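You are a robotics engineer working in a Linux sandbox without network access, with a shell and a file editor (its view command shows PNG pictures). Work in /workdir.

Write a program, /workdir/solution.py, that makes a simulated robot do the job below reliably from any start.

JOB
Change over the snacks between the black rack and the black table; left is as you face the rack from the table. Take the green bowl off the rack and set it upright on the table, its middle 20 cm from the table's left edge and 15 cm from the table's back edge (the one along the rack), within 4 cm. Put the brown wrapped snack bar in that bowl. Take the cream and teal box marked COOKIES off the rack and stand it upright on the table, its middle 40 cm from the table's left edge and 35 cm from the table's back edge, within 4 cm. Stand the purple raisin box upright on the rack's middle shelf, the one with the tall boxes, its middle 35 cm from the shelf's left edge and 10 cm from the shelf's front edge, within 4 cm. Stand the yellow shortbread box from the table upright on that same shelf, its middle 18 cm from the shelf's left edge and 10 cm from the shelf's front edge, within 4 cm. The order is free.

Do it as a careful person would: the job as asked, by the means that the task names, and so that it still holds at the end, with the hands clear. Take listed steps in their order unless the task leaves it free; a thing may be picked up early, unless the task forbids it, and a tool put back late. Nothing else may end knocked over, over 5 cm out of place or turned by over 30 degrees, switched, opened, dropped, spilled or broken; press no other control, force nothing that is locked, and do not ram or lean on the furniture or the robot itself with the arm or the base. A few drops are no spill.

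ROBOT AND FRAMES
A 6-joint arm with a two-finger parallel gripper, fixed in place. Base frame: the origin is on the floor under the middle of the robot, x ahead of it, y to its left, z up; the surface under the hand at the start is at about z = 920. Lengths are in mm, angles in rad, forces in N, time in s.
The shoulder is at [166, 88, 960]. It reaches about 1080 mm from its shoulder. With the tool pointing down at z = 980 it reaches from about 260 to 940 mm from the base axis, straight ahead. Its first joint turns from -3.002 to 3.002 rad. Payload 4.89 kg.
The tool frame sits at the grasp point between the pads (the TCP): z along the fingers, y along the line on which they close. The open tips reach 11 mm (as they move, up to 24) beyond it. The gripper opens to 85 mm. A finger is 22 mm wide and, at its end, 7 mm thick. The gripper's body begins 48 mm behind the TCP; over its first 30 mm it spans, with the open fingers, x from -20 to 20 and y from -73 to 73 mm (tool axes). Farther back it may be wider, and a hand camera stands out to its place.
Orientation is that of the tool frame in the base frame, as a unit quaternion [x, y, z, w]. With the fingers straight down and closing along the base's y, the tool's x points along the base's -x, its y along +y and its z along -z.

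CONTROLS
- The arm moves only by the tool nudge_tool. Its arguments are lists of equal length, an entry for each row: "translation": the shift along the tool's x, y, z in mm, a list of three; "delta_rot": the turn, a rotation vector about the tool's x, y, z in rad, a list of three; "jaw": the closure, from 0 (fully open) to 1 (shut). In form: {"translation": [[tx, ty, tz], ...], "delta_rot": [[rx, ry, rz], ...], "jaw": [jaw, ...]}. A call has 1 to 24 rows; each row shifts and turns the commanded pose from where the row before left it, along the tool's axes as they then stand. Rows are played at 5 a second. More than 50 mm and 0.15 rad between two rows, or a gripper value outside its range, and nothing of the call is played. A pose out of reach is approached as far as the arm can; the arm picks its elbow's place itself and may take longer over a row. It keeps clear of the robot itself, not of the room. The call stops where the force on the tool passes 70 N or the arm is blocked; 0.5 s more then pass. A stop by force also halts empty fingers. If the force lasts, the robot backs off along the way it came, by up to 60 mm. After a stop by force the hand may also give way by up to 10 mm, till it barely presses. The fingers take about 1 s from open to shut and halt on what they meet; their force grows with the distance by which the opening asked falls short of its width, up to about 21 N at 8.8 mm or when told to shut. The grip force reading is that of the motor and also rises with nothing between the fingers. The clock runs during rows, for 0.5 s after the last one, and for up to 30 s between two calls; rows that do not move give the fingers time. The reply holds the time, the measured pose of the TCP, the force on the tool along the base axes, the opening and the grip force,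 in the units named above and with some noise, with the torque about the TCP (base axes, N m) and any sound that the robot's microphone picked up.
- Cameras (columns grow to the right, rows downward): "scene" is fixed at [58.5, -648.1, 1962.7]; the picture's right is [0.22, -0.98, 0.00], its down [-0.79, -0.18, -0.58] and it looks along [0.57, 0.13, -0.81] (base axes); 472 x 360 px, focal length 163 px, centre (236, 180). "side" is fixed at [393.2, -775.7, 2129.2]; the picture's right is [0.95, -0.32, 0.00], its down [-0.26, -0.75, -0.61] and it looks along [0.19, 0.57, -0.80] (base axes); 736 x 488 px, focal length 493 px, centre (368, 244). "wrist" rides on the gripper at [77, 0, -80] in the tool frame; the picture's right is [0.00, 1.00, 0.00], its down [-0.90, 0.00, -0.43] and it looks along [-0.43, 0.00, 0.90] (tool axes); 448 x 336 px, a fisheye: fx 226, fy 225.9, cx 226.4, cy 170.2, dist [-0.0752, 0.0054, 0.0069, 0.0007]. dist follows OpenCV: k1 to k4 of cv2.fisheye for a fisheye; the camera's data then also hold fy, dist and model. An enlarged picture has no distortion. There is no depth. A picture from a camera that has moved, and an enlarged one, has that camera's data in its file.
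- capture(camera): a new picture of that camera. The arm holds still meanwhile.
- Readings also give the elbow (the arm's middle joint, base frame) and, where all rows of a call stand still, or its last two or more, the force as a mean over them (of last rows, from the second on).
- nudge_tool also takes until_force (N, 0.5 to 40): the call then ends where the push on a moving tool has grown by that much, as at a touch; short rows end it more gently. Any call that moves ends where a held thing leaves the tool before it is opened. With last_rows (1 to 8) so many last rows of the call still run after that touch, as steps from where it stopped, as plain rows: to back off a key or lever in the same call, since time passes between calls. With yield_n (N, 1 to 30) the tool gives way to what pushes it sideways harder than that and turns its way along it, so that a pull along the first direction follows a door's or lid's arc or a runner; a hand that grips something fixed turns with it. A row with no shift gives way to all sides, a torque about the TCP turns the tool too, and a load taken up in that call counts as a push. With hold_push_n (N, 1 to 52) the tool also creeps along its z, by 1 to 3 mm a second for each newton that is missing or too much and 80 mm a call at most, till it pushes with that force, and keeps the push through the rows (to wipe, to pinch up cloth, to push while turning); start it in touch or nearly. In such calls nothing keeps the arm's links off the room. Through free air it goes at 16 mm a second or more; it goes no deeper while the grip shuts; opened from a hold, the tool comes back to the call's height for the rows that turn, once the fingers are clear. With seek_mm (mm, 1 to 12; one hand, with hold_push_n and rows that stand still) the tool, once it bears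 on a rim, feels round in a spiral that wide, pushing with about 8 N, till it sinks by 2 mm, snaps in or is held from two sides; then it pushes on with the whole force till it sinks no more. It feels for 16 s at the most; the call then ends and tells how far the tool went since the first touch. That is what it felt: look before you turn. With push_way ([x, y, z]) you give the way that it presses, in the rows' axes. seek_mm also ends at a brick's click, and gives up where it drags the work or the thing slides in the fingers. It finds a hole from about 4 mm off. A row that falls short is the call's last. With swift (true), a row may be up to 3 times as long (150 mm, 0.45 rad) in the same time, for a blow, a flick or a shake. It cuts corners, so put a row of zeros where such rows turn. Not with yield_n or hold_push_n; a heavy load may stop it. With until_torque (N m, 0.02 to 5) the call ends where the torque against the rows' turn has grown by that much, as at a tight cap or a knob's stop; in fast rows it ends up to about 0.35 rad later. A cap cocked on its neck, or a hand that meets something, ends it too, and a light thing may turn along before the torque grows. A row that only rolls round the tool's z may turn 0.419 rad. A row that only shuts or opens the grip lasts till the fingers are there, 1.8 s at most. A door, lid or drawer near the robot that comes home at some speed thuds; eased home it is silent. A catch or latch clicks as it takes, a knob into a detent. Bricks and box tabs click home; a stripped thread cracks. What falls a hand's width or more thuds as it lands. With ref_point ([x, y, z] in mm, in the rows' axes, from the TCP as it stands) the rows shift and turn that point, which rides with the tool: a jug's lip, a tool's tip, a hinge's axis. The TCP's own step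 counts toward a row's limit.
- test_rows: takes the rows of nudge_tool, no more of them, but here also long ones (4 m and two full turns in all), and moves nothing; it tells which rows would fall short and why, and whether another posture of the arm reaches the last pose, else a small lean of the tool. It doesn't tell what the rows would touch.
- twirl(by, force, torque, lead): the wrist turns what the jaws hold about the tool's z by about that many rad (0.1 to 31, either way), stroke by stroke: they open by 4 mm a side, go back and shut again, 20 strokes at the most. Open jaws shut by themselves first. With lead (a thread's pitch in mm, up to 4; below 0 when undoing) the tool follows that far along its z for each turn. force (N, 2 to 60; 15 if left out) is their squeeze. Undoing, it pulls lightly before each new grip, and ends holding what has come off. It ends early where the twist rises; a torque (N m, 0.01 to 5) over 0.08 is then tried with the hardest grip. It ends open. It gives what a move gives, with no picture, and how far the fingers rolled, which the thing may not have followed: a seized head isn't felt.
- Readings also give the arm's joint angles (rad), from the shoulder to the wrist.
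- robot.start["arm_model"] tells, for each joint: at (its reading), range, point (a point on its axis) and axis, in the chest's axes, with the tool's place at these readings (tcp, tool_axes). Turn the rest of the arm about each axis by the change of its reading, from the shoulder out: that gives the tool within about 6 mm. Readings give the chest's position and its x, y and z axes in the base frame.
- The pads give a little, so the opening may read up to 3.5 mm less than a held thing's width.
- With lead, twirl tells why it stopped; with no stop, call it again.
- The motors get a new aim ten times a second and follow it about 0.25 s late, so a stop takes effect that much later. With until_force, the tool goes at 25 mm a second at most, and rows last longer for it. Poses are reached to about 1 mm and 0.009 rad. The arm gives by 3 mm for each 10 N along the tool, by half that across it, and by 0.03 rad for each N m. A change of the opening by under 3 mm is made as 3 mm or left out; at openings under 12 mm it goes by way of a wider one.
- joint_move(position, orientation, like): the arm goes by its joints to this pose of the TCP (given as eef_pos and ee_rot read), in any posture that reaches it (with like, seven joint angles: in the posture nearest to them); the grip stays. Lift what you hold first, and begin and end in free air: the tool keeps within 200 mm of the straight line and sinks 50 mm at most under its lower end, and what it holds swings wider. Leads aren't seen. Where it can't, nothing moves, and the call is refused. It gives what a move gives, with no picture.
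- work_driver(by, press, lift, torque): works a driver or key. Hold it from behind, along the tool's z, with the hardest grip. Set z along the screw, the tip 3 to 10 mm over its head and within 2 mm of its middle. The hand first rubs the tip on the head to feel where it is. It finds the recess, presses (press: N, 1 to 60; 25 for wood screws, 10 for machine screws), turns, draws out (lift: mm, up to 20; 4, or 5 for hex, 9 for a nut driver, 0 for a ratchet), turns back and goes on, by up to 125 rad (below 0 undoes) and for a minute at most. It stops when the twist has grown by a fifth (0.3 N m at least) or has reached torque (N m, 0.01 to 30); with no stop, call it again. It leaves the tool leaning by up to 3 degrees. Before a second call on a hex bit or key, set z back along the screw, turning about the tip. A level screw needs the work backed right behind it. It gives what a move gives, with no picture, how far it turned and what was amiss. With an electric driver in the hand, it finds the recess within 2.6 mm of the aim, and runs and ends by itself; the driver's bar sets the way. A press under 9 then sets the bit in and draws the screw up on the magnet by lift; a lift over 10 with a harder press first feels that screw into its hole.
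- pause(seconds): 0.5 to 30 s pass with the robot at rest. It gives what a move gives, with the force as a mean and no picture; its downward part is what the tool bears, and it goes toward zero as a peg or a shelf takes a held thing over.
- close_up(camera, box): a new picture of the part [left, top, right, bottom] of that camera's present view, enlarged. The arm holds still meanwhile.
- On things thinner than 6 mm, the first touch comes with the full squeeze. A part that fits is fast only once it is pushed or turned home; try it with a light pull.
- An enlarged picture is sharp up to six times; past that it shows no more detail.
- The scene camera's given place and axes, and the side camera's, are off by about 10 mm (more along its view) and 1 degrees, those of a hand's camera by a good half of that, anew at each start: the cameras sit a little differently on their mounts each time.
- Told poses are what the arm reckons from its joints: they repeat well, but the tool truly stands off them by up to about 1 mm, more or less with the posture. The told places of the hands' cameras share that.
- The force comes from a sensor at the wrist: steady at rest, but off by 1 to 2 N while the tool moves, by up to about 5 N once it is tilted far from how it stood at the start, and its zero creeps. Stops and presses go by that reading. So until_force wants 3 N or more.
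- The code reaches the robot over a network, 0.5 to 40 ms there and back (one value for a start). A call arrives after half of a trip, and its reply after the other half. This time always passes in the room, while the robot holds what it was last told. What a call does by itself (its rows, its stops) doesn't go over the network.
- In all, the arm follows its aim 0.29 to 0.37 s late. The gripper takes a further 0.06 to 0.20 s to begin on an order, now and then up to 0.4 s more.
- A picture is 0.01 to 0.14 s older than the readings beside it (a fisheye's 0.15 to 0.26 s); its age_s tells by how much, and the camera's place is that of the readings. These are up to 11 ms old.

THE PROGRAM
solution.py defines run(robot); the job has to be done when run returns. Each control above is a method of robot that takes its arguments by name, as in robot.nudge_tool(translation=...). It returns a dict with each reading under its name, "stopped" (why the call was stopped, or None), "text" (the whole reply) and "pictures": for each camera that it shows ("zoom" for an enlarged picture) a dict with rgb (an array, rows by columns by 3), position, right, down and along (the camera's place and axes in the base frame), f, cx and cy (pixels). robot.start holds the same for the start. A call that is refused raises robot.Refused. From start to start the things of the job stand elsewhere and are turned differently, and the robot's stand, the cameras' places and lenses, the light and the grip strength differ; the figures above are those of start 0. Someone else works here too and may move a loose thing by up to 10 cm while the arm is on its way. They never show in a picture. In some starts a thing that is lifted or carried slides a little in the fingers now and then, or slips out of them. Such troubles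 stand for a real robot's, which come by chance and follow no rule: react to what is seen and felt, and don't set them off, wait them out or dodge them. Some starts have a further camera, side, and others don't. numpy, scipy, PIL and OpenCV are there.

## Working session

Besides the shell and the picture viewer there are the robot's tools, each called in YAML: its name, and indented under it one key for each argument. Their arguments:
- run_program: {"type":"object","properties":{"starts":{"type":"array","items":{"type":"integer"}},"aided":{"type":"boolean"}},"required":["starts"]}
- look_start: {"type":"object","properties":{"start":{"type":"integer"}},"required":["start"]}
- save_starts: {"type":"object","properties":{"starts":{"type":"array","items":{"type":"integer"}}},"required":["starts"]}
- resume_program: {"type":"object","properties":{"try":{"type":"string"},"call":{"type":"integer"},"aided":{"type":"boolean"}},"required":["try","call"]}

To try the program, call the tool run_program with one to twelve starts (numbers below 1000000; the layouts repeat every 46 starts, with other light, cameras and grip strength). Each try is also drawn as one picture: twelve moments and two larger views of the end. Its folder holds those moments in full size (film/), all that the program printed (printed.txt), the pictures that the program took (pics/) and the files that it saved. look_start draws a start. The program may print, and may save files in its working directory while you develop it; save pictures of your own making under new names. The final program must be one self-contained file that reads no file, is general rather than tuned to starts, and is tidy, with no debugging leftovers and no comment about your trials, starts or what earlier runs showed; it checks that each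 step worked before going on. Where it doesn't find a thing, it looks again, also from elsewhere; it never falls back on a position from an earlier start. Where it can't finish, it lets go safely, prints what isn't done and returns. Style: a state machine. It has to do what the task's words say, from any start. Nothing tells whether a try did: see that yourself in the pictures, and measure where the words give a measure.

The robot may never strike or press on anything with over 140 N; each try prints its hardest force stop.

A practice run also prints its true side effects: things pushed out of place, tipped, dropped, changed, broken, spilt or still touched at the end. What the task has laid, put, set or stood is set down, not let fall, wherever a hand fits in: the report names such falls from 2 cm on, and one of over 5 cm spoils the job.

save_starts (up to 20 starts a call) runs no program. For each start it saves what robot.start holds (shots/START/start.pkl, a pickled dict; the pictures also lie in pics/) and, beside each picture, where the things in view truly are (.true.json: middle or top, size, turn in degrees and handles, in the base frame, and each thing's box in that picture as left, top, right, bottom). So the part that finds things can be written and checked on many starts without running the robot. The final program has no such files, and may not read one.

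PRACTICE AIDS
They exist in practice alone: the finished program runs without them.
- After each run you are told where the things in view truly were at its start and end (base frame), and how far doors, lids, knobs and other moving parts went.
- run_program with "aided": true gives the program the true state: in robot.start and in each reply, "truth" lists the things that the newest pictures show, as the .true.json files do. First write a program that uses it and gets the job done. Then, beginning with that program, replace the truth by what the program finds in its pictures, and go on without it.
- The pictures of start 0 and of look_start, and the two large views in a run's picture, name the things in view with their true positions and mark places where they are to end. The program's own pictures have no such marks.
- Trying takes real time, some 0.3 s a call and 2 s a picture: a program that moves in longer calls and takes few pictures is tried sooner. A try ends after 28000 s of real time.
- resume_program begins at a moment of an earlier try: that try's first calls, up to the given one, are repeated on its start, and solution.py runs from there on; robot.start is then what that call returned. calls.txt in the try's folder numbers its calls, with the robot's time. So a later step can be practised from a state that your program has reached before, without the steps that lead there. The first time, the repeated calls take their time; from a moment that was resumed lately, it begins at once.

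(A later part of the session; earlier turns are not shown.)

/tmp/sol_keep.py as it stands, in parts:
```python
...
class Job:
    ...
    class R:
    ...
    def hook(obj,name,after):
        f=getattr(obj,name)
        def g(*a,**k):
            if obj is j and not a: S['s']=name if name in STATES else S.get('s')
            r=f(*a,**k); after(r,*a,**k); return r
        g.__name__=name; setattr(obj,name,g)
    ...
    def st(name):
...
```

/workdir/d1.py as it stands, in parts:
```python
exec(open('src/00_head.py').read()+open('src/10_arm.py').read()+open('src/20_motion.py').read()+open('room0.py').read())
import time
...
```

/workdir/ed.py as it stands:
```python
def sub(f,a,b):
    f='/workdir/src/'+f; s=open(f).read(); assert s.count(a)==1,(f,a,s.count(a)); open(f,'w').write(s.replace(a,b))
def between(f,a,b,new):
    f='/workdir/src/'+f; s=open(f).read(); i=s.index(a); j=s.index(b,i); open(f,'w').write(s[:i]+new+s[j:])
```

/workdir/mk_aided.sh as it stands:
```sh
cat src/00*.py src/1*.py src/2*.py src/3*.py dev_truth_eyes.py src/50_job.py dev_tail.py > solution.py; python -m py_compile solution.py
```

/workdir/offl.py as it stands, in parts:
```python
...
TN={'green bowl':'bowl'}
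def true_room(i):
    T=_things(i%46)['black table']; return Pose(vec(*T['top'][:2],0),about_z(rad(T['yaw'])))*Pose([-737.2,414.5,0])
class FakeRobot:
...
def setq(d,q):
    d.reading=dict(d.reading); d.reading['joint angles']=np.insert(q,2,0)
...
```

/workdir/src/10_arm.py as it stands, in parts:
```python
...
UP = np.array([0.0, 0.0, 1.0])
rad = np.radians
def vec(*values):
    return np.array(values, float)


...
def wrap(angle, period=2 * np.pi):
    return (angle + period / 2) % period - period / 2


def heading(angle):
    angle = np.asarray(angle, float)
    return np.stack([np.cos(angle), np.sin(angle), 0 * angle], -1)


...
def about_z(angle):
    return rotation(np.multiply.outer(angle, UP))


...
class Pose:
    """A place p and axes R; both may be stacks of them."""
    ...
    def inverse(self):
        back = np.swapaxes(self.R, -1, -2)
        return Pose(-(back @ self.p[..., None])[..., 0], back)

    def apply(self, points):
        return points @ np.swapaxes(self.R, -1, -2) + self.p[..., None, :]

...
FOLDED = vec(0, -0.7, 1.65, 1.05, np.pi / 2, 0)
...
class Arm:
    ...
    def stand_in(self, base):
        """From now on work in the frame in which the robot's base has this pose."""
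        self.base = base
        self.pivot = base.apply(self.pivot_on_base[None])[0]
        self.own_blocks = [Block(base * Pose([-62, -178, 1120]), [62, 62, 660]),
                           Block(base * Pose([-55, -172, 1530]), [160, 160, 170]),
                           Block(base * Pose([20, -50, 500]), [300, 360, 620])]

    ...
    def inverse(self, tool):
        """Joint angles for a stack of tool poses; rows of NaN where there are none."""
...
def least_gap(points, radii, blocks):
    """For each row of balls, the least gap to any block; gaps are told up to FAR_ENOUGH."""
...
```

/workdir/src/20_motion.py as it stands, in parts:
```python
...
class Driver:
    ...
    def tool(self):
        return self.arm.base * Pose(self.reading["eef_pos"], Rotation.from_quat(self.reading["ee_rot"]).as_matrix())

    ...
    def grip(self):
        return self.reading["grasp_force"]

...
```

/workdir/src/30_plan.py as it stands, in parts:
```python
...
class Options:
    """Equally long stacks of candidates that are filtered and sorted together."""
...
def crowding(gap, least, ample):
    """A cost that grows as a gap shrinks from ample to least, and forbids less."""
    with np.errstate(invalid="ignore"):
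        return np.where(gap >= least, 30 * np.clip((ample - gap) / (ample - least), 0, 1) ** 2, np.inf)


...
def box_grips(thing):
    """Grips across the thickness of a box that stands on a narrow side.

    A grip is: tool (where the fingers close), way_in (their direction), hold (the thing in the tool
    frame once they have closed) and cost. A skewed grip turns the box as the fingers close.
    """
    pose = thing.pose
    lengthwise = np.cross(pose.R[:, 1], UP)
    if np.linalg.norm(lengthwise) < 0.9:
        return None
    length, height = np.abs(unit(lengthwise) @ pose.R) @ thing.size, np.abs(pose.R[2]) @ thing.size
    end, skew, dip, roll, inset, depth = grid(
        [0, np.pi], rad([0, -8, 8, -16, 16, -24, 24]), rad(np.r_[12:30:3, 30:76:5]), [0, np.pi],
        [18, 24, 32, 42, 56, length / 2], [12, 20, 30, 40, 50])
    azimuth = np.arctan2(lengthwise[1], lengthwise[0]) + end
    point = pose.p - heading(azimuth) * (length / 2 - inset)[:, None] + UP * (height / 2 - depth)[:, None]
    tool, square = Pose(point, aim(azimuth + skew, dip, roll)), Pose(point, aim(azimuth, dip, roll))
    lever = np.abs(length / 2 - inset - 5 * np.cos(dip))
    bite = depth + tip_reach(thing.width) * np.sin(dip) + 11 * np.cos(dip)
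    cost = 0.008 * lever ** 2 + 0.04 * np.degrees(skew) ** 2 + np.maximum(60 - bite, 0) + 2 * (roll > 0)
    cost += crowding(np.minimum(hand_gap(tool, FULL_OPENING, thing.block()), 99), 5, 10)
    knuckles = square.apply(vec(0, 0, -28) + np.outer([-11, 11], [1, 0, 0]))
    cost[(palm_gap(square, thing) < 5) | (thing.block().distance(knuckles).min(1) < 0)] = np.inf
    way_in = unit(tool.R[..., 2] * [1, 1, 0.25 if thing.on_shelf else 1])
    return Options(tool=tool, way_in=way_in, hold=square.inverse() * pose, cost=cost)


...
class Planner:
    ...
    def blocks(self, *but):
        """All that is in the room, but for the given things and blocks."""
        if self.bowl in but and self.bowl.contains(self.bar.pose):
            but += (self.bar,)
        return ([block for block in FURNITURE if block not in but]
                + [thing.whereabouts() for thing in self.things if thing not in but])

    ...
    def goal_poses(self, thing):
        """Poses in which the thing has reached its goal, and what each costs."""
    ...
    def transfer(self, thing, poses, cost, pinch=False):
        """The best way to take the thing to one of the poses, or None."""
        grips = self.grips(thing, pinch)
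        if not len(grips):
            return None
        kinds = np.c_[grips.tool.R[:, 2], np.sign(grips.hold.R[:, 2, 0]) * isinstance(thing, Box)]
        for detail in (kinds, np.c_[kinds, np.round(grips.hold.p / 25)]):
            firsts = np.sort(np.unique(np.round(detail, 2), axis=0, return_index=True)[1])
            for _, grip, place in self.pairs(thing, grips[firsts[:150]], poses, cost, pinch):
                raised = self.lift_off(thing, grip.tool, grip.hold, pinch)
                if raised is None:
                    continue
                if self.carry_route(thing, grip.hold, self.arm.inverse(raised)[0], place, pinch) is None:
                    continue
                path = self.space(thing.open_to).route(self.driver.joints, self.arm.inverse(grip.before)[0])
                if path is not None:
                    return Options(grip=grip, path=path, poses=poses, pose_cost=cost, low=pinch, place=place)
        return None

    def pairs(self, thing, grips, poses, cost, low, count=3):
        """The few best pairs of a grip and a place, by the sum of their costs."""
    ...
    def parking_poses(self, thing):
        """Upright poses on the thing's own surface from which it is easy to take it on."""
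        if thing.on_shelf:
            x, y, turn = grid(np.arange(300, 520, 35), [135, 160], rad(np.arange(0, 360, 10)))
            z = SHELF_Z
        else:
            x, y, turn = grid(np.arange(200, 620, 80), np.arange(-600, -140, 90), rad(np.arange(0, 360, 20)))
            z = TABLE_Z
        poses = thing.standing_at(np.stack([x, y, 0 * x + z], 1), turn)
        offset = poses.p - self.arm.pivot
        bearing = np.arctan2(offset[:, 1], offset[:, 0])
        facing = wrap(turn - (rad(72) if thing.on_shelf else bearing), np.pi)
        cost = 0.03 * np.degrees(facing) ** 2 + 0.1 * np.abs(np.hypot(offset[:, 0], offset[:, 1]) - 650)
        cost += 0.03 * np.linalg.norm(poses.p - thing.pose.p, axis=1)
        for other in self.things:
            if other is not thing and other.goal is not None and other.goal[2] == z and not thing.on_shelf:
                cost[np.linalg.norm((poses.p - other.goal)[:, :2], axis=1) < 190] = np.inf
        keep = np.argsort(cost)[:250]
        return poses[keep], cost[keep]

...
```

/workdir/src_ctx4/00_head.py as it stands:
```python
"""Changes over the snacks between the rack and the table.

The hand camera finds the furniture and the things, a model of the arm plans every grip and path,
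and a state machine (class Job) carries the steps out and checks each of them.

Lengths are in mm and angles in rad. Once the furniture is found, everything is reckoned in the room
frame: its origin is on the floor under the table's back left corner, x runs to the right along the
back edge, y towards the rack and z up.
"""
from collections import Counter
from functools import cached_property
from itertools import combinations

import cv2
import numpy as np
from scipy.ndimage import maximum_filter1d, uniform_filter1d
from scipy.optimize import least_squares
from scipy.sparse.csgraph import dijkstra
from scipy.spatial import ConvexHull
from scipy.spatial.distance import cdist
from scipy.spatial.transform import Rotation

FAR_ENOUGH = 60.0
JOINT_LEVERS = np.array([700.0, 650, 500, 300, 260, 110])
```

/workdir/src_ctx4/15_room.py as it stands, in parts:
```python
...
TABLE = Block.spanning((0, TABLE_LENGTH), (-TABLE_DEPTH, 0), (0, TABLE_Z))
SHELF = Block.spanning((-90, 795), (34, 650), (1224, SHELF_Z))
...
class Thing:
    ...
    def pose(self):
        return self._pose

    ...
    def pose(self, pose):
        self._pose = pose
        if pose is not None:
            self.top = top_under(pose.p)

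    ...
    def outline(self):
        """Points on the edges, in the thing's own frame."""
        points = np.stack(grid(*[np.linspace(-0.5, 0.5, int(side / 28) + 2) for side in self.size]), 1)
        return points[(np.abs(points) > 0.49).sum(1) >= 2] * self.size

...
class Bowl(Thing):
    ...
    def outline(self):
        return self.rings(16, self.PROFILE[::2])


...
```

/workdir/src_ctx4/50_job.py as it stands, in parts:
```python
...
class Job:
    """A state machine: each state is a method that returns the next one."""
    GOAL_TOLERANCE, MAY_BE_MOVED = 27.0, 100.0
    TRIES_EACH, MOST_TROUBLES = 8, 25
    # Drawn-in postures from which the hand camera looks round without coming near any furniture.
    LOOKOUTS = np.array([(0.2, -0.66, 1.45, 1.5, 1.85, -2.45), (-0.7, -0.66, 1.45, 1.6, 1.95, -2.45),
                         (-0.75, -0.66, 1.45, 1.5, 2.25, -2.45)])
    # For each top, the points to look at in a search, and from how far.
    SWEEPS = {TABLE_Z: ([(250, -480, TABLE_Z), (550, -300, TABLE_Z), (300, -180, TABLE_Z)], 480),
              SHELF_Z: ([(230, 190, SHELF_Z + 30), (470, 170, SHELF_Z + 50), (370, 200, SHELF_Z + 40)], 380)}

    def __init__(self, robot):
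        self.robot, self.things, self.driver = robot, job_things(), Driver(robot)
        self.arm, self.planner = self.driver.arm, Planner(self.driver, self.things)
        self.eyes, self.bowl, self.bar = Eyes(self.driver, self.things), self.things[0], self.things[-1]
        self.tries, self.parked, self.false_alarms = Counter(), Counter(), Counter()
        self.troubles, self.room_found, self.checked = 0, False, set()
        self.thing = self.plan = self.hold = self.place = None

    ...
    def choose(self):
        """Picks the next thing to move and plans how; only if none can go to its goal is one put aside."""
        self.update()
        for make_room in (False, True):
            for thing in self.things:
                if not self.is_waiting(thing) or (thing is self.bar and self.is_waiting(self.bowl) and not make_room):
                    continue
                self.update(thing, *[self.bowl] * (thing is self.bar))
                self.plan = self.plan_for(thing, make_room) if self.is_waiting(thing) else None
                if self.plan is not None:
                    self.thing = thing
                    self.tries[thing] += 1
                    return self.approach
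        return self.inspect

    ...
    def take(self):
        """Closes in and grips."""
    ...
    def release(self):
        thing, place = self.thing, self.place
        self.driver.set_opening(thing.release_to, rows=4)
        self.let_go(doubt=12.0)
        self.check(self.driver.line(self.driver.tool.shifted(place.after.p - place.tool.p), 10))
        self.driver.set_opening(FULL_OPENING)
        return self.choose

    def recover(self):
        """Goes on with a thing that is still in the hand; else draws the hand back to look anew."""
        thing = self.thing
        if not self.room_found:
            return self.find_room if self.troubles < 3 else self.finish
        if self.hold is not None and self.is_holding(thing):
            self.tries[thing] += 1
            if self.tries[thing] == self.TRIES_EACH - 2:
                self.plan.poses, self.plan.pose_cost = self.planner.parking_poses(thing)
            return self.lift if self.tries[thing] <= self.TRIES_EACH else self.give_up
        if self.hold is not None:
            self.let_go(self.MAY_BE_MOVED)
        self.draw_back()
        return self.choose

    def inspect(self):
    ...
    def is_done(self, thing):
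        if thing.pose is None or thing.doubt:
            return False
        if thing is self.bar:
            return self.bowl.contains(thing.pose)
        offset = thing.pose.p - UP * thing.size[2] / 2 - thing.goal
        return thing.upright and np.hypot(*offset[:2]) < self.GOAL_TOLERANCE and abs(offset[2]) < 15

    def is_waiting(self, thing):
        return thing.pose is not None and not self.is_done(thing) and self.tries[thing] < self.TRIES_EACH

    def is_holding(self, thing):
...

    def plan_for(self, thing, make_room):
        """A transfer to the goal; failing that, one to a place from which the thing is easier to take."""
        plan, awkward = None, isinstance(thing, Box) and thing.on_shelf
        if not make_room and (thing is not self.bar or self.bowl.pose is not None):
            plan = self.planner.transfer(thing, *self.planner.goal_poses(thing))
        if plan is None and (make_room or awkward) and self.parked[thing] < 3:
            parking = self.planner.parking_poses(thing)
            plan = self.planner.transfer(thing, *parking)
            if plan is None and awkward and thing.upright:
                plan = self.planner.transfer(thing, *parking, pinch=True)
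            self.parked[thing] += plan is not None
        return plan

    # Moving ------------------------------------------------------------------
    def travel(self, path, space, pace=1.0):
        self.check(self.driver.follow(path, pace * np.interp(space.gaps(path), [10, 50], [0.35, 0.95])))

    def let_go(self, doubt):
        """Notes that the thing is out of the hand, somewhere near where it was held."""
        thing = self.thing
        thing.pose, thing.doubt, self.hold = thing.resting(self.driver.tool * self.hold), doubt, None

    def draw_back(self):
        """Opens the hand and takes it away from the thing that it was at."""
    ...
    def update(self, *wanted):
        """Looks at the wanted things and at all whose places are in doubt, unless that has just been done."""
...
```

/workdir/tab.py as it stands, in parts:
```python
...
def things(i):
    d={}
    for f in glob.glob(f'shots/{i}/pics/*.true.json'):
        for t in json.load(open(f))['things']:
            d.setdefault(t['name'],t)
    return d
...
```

```bash
cd /workdir; python - <<'E'
from ed import *
sub('30_plan.py','''    cost = 0.008 * lever ** 2 + 0.04 * np.degrees(skew) ** 2 + np.maximum(60 - bite, 0) + 2 * (roll > 0)
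''','''    cost = 0.008 * lever ** 2 + 0.04 * np.degrees(skew) ** 2 + 2 * (roll > 0)
    cost += np.interp(bite, [20, 42, 60], [84, 18, 0])
''')
sub('30_plan.py','''            for _, grip, place in self.pairs(''','''            for total, grip, place in self.pairs(''')
sub('30_plan.py','''return Options(grip=grip, path=path, poses=poses, pose_cost=cost, low=pinch, place=place)''','''return SimpleNamespace(grip=grip, path=path, poses=poses, pose_cost=cost, low=pinch, place=place,
                                           cost=total)''')
sub('00_head.py','''from itertools import combinations
''','''from itertools import combinations
from types import SimpleNamespace
''')
between('30_plan.py','''        for other in self.things:
            if other is not thing and other.goal''','''        keep = ''','''        if not thing.on_shelf:
            hand = poses.p[:, None] - heading(bearing + facing)[:, None] * vec(130, 230)[:, None] + UP * vec(50, 90)[:, None]
            cost += crowding(least_gap(hand, 50, self.blocks(thing, TABLE)), -40, 50) * 2
            for other in self.things:
                if other is not thing and other.goal is not None and other.goal[2] == z:
                    cost[np.linalg.norm((poses.p - other.goal)[:, :2], axis=1) < 190] = np.inf
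''')
between('50_job.py','''    def plan_for(self''','''    # Moving ---''','''    def plan_for(self, thing, make_room):
        """A good transfer to the goal; failing that, one to a place from which the thing is easier to take."""
        if thing is self.bar and self.bowl.pose is None:
            return None
        plan, is_box = self.planner.transfer(thing, *self.planner.goal_poses(thing)), isinstance(thing, Box)
        if plan and (plan.cost < self.POOR_PLAN or not is_box or thing.on_shelf or self.parked[thing]):
            return plan
        if self.is_done(thing) or self.parked[thing] >= 3:
            return plan
        if not make_room and not (is_box and thing.on_shelf):
            return None
        parking = self.planner.parking_poses(thing)
        detour = self.planner.transfer(thing, *parking)
        if not detour and is_box and thing.on_shelf and thing.upright:
            detour = self.planner.transfer(thing, *parking, pinch=True)
        self.parked[thing] += bool(detour)
        return detour or plan

''')
sub('50_job.py','''    GOAL_TOLERANCE, MAY_BE_MOVED = 27.0, 100.0
''','''    GOAL_TOLERANCE, MAY_BE_MOVED, POOR_PLAN = 27.0, 100.0, 50.0
''')
E
cat > p6.py <<'E'
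from offl import *
def mkjob(i):
    j=Job(FakeRobot(i%46)); base=true_room(i).inverse(); j.arm.stand_in(base); tr=offl_things(i%46)
    for t in j.things: r=tr[TN.get(t.name,t.name)]; t.pose=base*Pose(r['centre'],about_z(rad(r['yaw'])))
    j.update=lambda *a: None
    q=FOLDED.copy(); q[0]=max(-j.arm.base.yaw-.2,-1.3); setq(j.driver,q); return j
from tab import things as offl_things
def play(j,hook=None):
    s=''; t0=time.time()
    for n in range(14):
        if j.choose().__name__!='approach': break
        t,p=j.thing,j.plan
        if hook and hook(j): s+=f' <{t.name[:3]} moved>'; continue
        sk=np.degrees(wrap(np.arctan2(p.grip.tool.R[1,1],p.grip.tool.R[0,1])-t.pose.yaw-np.pi/2,np.pi))
        x=(f' sk{sk:.0f}' if 'bowl' not in t.name and abs(sk)>1 else '')+f' d{np.degrees(np.arcsin(-p.grip.tool.R[2,2])):.0f}' +(f' h{p.place.above.p[2]-p.place.tool.p[2]:.0f}' if p.place.pose.p[2]>1200 else '')+(f' D{t.pose.p[2]+t.size[2]/2-p.grip.tool.p[2]:.0f}' if 'box' in t.name else '')
        t.pose=p.place.pose; setq(j.driver,j.arm.inverse(p.place.after)[0])
        tag='PINCH' if p.low else '' if j.is_done(t) else 'PARK'
        s+=f" [{t.name[:3]}{tag} {p.cost:.0f}{x}]"
    und=[t.name for t in j.things if not j.is_done(t)]
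    return s+(f' STUCK {und}' if und else '')+f' {time.time()-t0:.0f}s'
if __name__=='__main__':
    for i in eval(sys.argv[1]): print(f'{i}:'+play(mkjob(i)),flush=True)
E
echo "python p6.py 'range(0,46,2)' > p6a.txt & python p6.py 'range(1,46,2)' > p6b.txt; wait" > p6.sh; time sh p6.sh; sort -n p6a.txt p6b.txt | sed -E 's/\[(gre|sna) [^]]*\] //g'
```

```text
0: [coo 36 sk8 d27 D50] [sho 33 sk8 d30 h52 D40] [rai 12 d21 h52 D50] 9s
1: [cooPINCH 70 sk-38 d20 h10 D79] [coo 33 d12 D50] [sho 33 sk8 d30 h52 D40] [raiPARK 31 d70 D30] [rai 19 d30 h40 D40] 10s
2: [coo 36 d27 D50] [rai 10 d15 h52 D50] [shoPARK 37 d65 D20] [sho 42 d50 h52 D20] 7s
3: [coo 31 d15 D50] [sho 31 d30 h52 D40] [rai 10 d15 h52 D50] 4s
4: [cooPINCH 87 sk-48 d12 h10 D62] [coo 33 d15 D50] [sho 49 d55 h40 D20] [rai 23 sk8 d27 h52 D40] 6s
5: [coo 35 d27 D50] [sho 33 sk-8 d30 h52 D40] [rai 15 d15 h52 D50] 3s
6: [coo 30 d15 D50] [sho 41 sk-16 d27 h52 D40] [rai 14 d27 h52 D40] 3s
7: [coo 30 d15 D50] [sho 43 sk-8 d45 h52 D20] [rai 13 d24 h52 D40] 4s
8: [coo 34 d30 D40] [sho 49 d55 h40 D20] [rai 14 d24 h52 D40] 4s
9: [coo 70 sk24 d27 D50] [sho 42 sk-16 d30 h52 D40] [rai 39 sk24 d30 h52 D50] 12s
10: [sho 30 d30 h52 D40] [rai 12 d24 h52 D50] STUCK ['cookie box'] 3s
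11: [coo 34 d30 D40] [sho 40 d50 h52 D20] [rai 10 d15 h52 D50] 4s
12: [cooPINCH 58 sk-28 d18 h10 D79] [coo 31 d15 D50] [rai 11 d24 h52 D50] [shoPARK 35 d70 D20] [sho 42 d50 h52 D20] 8s
13: [coo 33 sk-8 d15 D50] [rai 9 d15 h52 D50] [shoPARK 37 d70 D20] [sho 42 d50 h52 D20] 7s
14: [coo 34 d27 D50] [sho 31 d30 h52 D40] [rai 22 sk16 d30 h52 D50] 4s
15: [coo 37 sk-8 d15 D50] [sho 33 sk8 d30 h52 D40] [rai 13 sk-8 d15 h52 D50] 4s
16: [cooPINCH 60 sk-22 d15 h10 D79] [coo 30 d15 D50] [rai 17 sk8 d27 h52 D40] [shoPARK 38 d65 D20] [sho 42 d50 h52 D20] 37s
17: [cooPINCH 75 sk-37 d18 h10 D79] [coo 30 d15 D50] [sho 30 d30 h52 D40] [rai 12 d24 h52 D50] 4s
18: [cooPINCH 94 sk48 d22 h10 D40] [coo 30 d15 D50] [sho 31 d30 h52 D40] [rai 10 d15 h52 D50] 4s
19: [coo 34 d30 D40] [rai 10 d15 h52 D50] [shoPARK 36 d65 D20] [sho 42 d50 h52 D20] 8s
20: [coo 30 d15 D50] [sho 31 d30 h52 D40] [raiPARK 26 d65 D30] [rai 15 d27 h52 D40] 9s
21: [cooPINCH 60 sk-30 d18 h10 D79] [coo 30 d15 D50] [sho 33 sk8 d30 h52 D40] [rai 22 sk16 d24 h52 D40] 5s
22: [cooPINCH 55 sk-33 d22 h10 D79] [coo 31 d15 D50] [sho 31 d30 h52 D40] [rai 15 sk-8 d24 h52 D40] 4s
23: [coo 35 d27 D50] [sho 31 d30 h52 D40] [rai 17 sk-8 d18 h52 D50] 4s
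24: [coo 34 d30 D50] [rai 10 d15 h52 D50] [sho 42 d40 h52 D20] 4s
25: [coo 36 d27 D50] [sho 31 d30 h52 D40] [rai 11 d15 h52 D50] 8s
26: [coo 34 sk8 d15 D50] [sho 31 d30 h52 D40] [rai 13 d27 h52 D40] 5s
27: [sho 31 d30 h52 D40] [cooPINCH 108 sk-52 d12 h10 D62] [coo 31 d15 D50] [rai 17 sk8 d27 h52 D40] 15s
28: [coo 30 d15 D50] [sho 30 d30 h52 D40] [rai 31 sk-16 d24 h52 D40] 4s
29: [coo 35 d27 D50] [rai 9 d15 h52 D50] [shoPARK 34 d65 D20] [sho 42 d50 h52 D20] 7s
30: [coo 36 sk-8 d15 D50] [sho 31 d30 h52 D40] [rai 10 d15 h52 D50] 4s
31: [coo 32 d15 D50] [sho 39 sk8 d21 h52 D40] [rai 23 sk-8 d24 h52 D50] 4s
32: [coo 37 d27 D50] [sho 31 d30 h52 D40] [rai 11 d24 h52 D50] 4s
33: [coo 30 d15 D50] [sho 31 d30 h52 D40] [rai 22 d27 h52 D40] 4s
34: [coo 30 d15 D50] [sho 30 d30 h52 D40] [rai 21 sk-8 d15 h52 D50] 4s
35: [coo 53 sk-24 d15 D50] [sho 33 sk-8 d30 h52 D40] [rai 22 sk-16 d27 h52 D50] 7s
36: [cooPINCH 121 sk-55 d12 h10 D79] [coo 31 d15 D50] [sho 31 d30 h52 D40] [rai 10 d15 h52 D50] 4s
37: [coo 62 sk24 d27 D50] [sho 47 d55 h40 D20] [rai 15 d27 h52 D40] 12s
38: [coo 30 d15 D50] [sho 31 d30 h52 D40] [rai 10 d15 h52 D50] 4s
39: [cooPINCH 69 sk-35 d15 h10 D79] [coo 31 d15 D50] [sho 30 d30 h52 D40] [rai 11 d24 h52 D40] 4s
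40: [coo 34 d30 D40] [sho 33 d21 h52 D40] [rai 48 sk24 d24 h52 D40] 12s
41: [coo 33 d30 D40] [sho 31 d30 h52 D40] [rai 10 d15 h52 D50] 4s
42: [cooPINCH 55 sk-33 d22 h10 D79] [coo 31 d15 D50] [sho 31 d30 h52 D40] [rai 23 sk8 d24 h52 D50] 5s
43: [cooPINCH 63 sk-38 d20 h10 D79] [coo 31 d15 D50] [sho 31 d30 h52 D40] [rai 38 sk24 d24 h52 D40] 5s
44: [coo 33 sk-8 d15 D50] [sho 33 sk-8 d30 h52 D40] [rai 26 sk8 d27 h52 D40] 4s
45: [coo 30 d15 D50] [sho 31 d30 h52 D40] [rai 47 d30 h40 D30] 4s
real	2m33.367s
user	4m50.195s
sys	0m3.578s
```

```bash
cd /workdir; python - <<'E'
from ed import *
sub('50_job.py','''        self.troubles, self.room_found, self.checked = 0, False, set()
''','''        self.troubles, self.room_found, self.checked, self.slipped = 0, False, set(), set()
''')
sub('50_job.py','''        self.let_go(doubt=12.0)
''','''        self.let_go(doubt=12.0)
        self.slipped.discard(thing)
''')
sub('50_job.py','''        if self.hold is not None:
            self.let_go(self.MAY_BE_MOVED)
        self.draw_back()
''','''        if self.hold is not None:
            self.let_go(self.MAY_BE_MOVED)
            self.slipped.add(thing)
        self.draw_back()
''')
sub('50_job.py','''        return thing.pose is not None and not self.is_done(thing) and self.tries[thing] < self.TRIES_EACH
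''','''        """A thing that has slipped from the fingers is set down anew even if it landed on its goal."""
        if thing.pose is None or self.tries[thing] >= self.TRIES_EACH:
            return False
        return thing in self.slipped or not self.is_done(thing)
''')
sub('50_job.py','''                self.update(thing, *[self.bowl] * (thing is self.bar))
''','''                self.update(thing, self.bowl if thing is self.bar else thing)
''')
E
grep -h -B1 -A4 "is not where\|follow.*\[.*\] err" runs/0{25,26,32,43}*/notes.txt | grep -E "follow.*\] err|follow.*None" | cut -c1-120
cat > p7.py <<'E'
from p6 import *
rng=np.random.default_rng(int(sys.argv[2]))
for i in eval(sys.argv[1]):
  for k in eval(sys.argv[3]):
    j=mkjob(i); st={'done':False}
    def hook(j):
        t=j.thing
        if st['done'] or t is not j.things[k]: return False
        for _ in range(200):
            p=Pose(t.pose.p+heading(rng.uniform(0,7))*rng.uniform(50,100),about_z(rng.uniform(-.25,.25))@t.pose.R)
            pts=p.apply(t.outline())
            if least_gap(pts[None],0,j.planner.blocks(t,TABLE,SHELF))[0]<15: continue
            if (t.on_shelf and pts[:,1].min()<45) or (not t.on_shelf and (pts[:,1].max()>-5 or pts[:,0].min()<5)): continue
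            t.pose=p; st['done']=True; st['p']=p; return True
    s=play(j,hook)
    print(f'{i}:',j.things[k].name[:3],j.arm.pivot[:2].round(),st.get('p') and (st['p'].p[:2].round(),round(np.degrees(wrap(st['p'].yaw,np.pi)))),s,flush=True)
E
(timeout 560 python p7.py 'range(0,46,2)' 1 '[1]' > o1.txt & timeout 560 python p7.py 'range(1,46,2)' 2 '[1]' > o2.txt; wait); cat o1.txt o2.txt | wc -l;  cat o1.txt o2.txt | grep STUCK | sed -E 's/\[(gre|sna|rai|sho) [^]]*\] //g'
```

```text
[100]   follow 13 green bowl [37. 84.  0.] err [50.2 81.1  0. ]
[104]   follow 13 green bowl [-9. 80.  0.] err [84.3 -1.6  0. ]
[317]   follow 26 shortbread box [50. 81.  0.] err [-65.8  66.7   0.5]
[113]   follow 13 green bowl [-42. -29.   0.] err [-39.1  29.9   0. ]
[252]   follow 23 shortbread box [-88. -42.   0.] err [ 45.1 -84.1   1.6]
46
10: coo [-338. -508.] None  STUCK ['cookie box'] 3s
12: coo [-287. -357.] (array([565., 161.]), -66)  <coo moved> STUCK ['cookie box'] 4s
36: coo [-270. -500.] (array([546., 132.]), -54)  <coo moved> STUCK ['cookie box'] 5s
27: coo [-187. -458.] (array([510., 222.]), -31)  <coo moved> STUCK ['cookie box'] 17s
```

```bash
cd /workdir; ls; wc -l src/*; cat mk.sh; cat dev_tail.py
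```

```text
__pycache__
b1.py
b2.py
b3.py
b4.py
b5.py
c1.py
cal0.py
camlib.py
cmp.py
cols.npy
d1.py
dev_tail.py
dev_truth_eyes.py
dx0_0.npy
dx0_1.npy
e1.py
e2.py
e3.py
ed.py
ex_base.py
exp_base.py
f1.py
f2.py
f3.py
f4.py
f5.py
g1.py
hv.py
k1.py
kin0.py
lay.py
m1.py
m2.py
m3.py
mk.sh
mk_aided.sh
mont.py
mounts.pkl
o1.py
o1.txt
o2.txt
offl.py
p1.py
p1a.txt
p1a_old.txt
p1b.sh
p1b.txt
p1b_old.txt
p2.py
p3.py
p4.py
p5.py
p6.py
p6.sh
p6a.txt
p6b.txt
p7.py
peek.py
peek2.py
pics
probe_tail.py
r1.py
r2.py
r3.py
r4.py
r5.py
r6.py
room0.py
runs
s1.py
sc.py
shots
showlog.py
sl.py
solution.py
src
src_ctx3
src_ctx4
start0
t1.py
t2.pkl
t2.py
t2s.py
t3.py
t4.py
t5.py
t6.py
t7.py
t8.py
t9.pkl
t9.py
tab.py
tab2.py
v
v1.py
   25 src/00_head.py
  283 src/10_arm.py
  149 src/15_room.py
  233 src/20_motion.py
  296 src/30_plan.py
  148 src/40_eyes.py
   83 src/42_fit.py
   88 src/44_find.py
  104 src/46_sight.py
  320 src/50_job.py
 1729 total
cat src/*.py dev_tail.py > solution.py; python -m py_compile solution.py


def run(robot):
    import time,traceback,pickle,inspect
    np.set_printoptions(suppress=True,precision=1,linewidth=200)
    TN={'green bowl':'bowl'}; j=Job(robot); t0=time.time(); E=j.eyes; d=j.driver; tr={}; LOG=[]; TXT=[]; S={}
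    def note(*a): TXT.append('[%.0f] '%d.reading['t']+' '.join(str(x) for x in a))
    def say(*a): print(*a); note(*a)
    aided='truth' in robot.start
    def upd(truth):
        for t in truth or []:
            if 'centre' in t and not(t['name']=='bowl' and t['centre'][2]>1580): tr[t['name']]=t
    base=None
    if aided:
        T=[t for t in robot.start['truth'] if t['name']=='black table'][0]; upd(robot.start['truth'])
        base=(Pose(vec(*T['top'][:2],0),about_z(rad(T['yaw'])))*Pose([-737.2,414.5,0])).inverse()
    LOG.append(dict(start=robot.start,base=base and (base.p,base.R)))
    def err(thing,pose):
        t=tr.get(TN.get(thing.name,thing.name))
        if t is None or pose is None: return None
        q=j.arm.base*Pose(t['centre'],about_z(rad(t['yaw'])))
        return vec(*((pose.p-q.p)@q.R)[:2],0 if isinstance(thing,Bowl) else np.degrees(wrap(pose.yaw-q.yaw,np.pi)))
    cap=robot.capture
    class R:
        Refused=robot.Refused
        def __getattr__(s,k): return getattr(robot,k)
        def capture(s,**k):
            r=cap(**k); upd(r.get('truth'))
            LOG.append(dict(pic=r['pictures']['wrist'],truth=r.get('truth'),alltruth=dict(tr),reading={k:x for k,x in d.reading.items() if k not in('pictures','truth','text')},state=S.get('s'),thing=j.thing and j.thing.name,hold=j.hold and (j.hold.p,j.hold.R),
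              caller=[f.function for f in inspect.stack()[2:6]],poses={t.name:t.pose and (t.pose.p,t.pose.R) for t in j.things},mybase=(j.arm.base.p,j.arm.base.R),mount=E.mount))
            return r
    d.robot=R()
    def hook(obj,name,after):
        f=getattr(obj,name)
        def g(*a,**k):
            if obj is j and not a: S['s']=name if name in STATES else S.get('s')
            r=f(*a,**k); after(r,*a,**k); return r
        g.__name__=name; setattr(obj,name,g)
    STATES='find_room survey choose approach take lift carry aim_at_bowl set_down release recover inspect give_up finish'.split()
    def st(name):
        def after(n):
            if name=='choose' and n.__name__=='approach':
                z=j.plan.grip.tool.R[:,2]; note(f'PLAN {j.thing.name} az{np.degrees(np.arctan2(z[1],z[0])):.0f} dip{np.degrees(np.arcsin(-z[2])):.0f} cam{j.plan.grip.tool.R[2,0]:.1f} cost{j.plan.grip.cost:.0f} low{j.plan.low} to {j.plan.place.pose.p.round()}')
            if name=='take':
                note('took',d.opening,d.grip,'give %.2f'%d.give)
                if j.thing.grip_force and abs(d.grip-j.thing.grip_force)>5: say('  grip',j.thing.name,d.grip,d.opening)
            if name=='set_down':
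                dz=d.tool.p[2]-j.place.tool.p[2]; note('down dz %.1f'%dz,d.force,d.opening,d.grip)
                if abs(dz)>12: say('  down',j.thing.name,'dz %.0f'%dz)
        return after
    for n in STATES: hook(j,n,st(n))
    def a_tune(fit,*a):
        e=base and (j.arm.base*base.inverse()); S['room']=e and vec(*(e.apply(vec(300,-150,0)[None])[0]-[300,-150,0])[:2],np.degrees(e.yaw))
        note('tune',len(E.first_views),'fit %.2f'%fit,'mount',E.mount,'roomerr',S['room'])
        if fit<(0.75 if len(E.first_views)<6 else .92) or (e and np.abs(S['room']).max()>(25 if len(E.first_views)<6 else 6)): say('  tune',len(E.first_views),'fit %.2f'%fit,S['room'])
    hook(E,'fit_table',a_tune)
    ref=Finder.refine
    def refine(s,*a,**k):
        r=ref(s,*a,**k); S.setdefault('m',[]).append((r[1],r[0])); return r
    Finder.refine=refine
    def a_search(r,thing,views,places):
        M=S.pop('m'); m=max([x[0] for x in M if x[1] is r[0]] or [x[0] for x in M]); e=err(thing,r[0])
        t=('search',len(LOG)-1,thing.name,len(views),'merit %.2f'%m,r[0] and r[0].p.round(),r[0] and 'yaw %.0f tilt %.0f'%(np.degrees(r[0].yaw),np.degrees(r[0].tilt)),'err',e)
        (say if not r[1] or (e is not None and np.abs(e).max()>(7 if len(views)==2 else 15)) else note)(' ',*t)
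    hook(E,'search',a_search)
    hook(E,'follow',lambda r,thing,*a: (note if r is thing.pose and np.abs(err(thing,r) if aided else 0).max()<12 else say)('  follow',len(LOG)-1,thing.name,'same' if r is thing.pose else r and (r.p-thing.pose.p).round(),'err',err(thing,thing.pose)))
    hook(E,'misses',lambda r,thing,*a: r and say('  misses',len(LOG)-1,thing.name,err(thing,thing.pose)))
    def a_play(r,tools,jaws=None,**o):
        if (r and not o) or (not r and np.linalg.norm(d.tool.p-tools.p[-1])>6): say('  PLAY',S.get('s'),str(r)[:60],d.tool.p,'aim',tools.p[-1],'' if r else (d.joints.round(2).tolist(),d.reading['text'][-300:]))
    hook(d,'play',a_play)
    hook(d,'set_opening',lambda r,o,**k: S.get('s')=='take' and note('   ask %.1f'%o,d.opening,d.grip))
    try: j.run()
    except Exception: traceback.print_exc()
    print('t %.0f real %.0f pics %d'%(d.reading['t'],time.time()-t0,len(LOG)),'room',S.get('room'))
    LOG[0]['final']=(j.arm.base.p,j.arm.base.R,E.mount)
    pickle.dump(LOG,open('log.pkl','wb')); open('notes.txt','w').write('\n'.join(TXT)+'\n')
```

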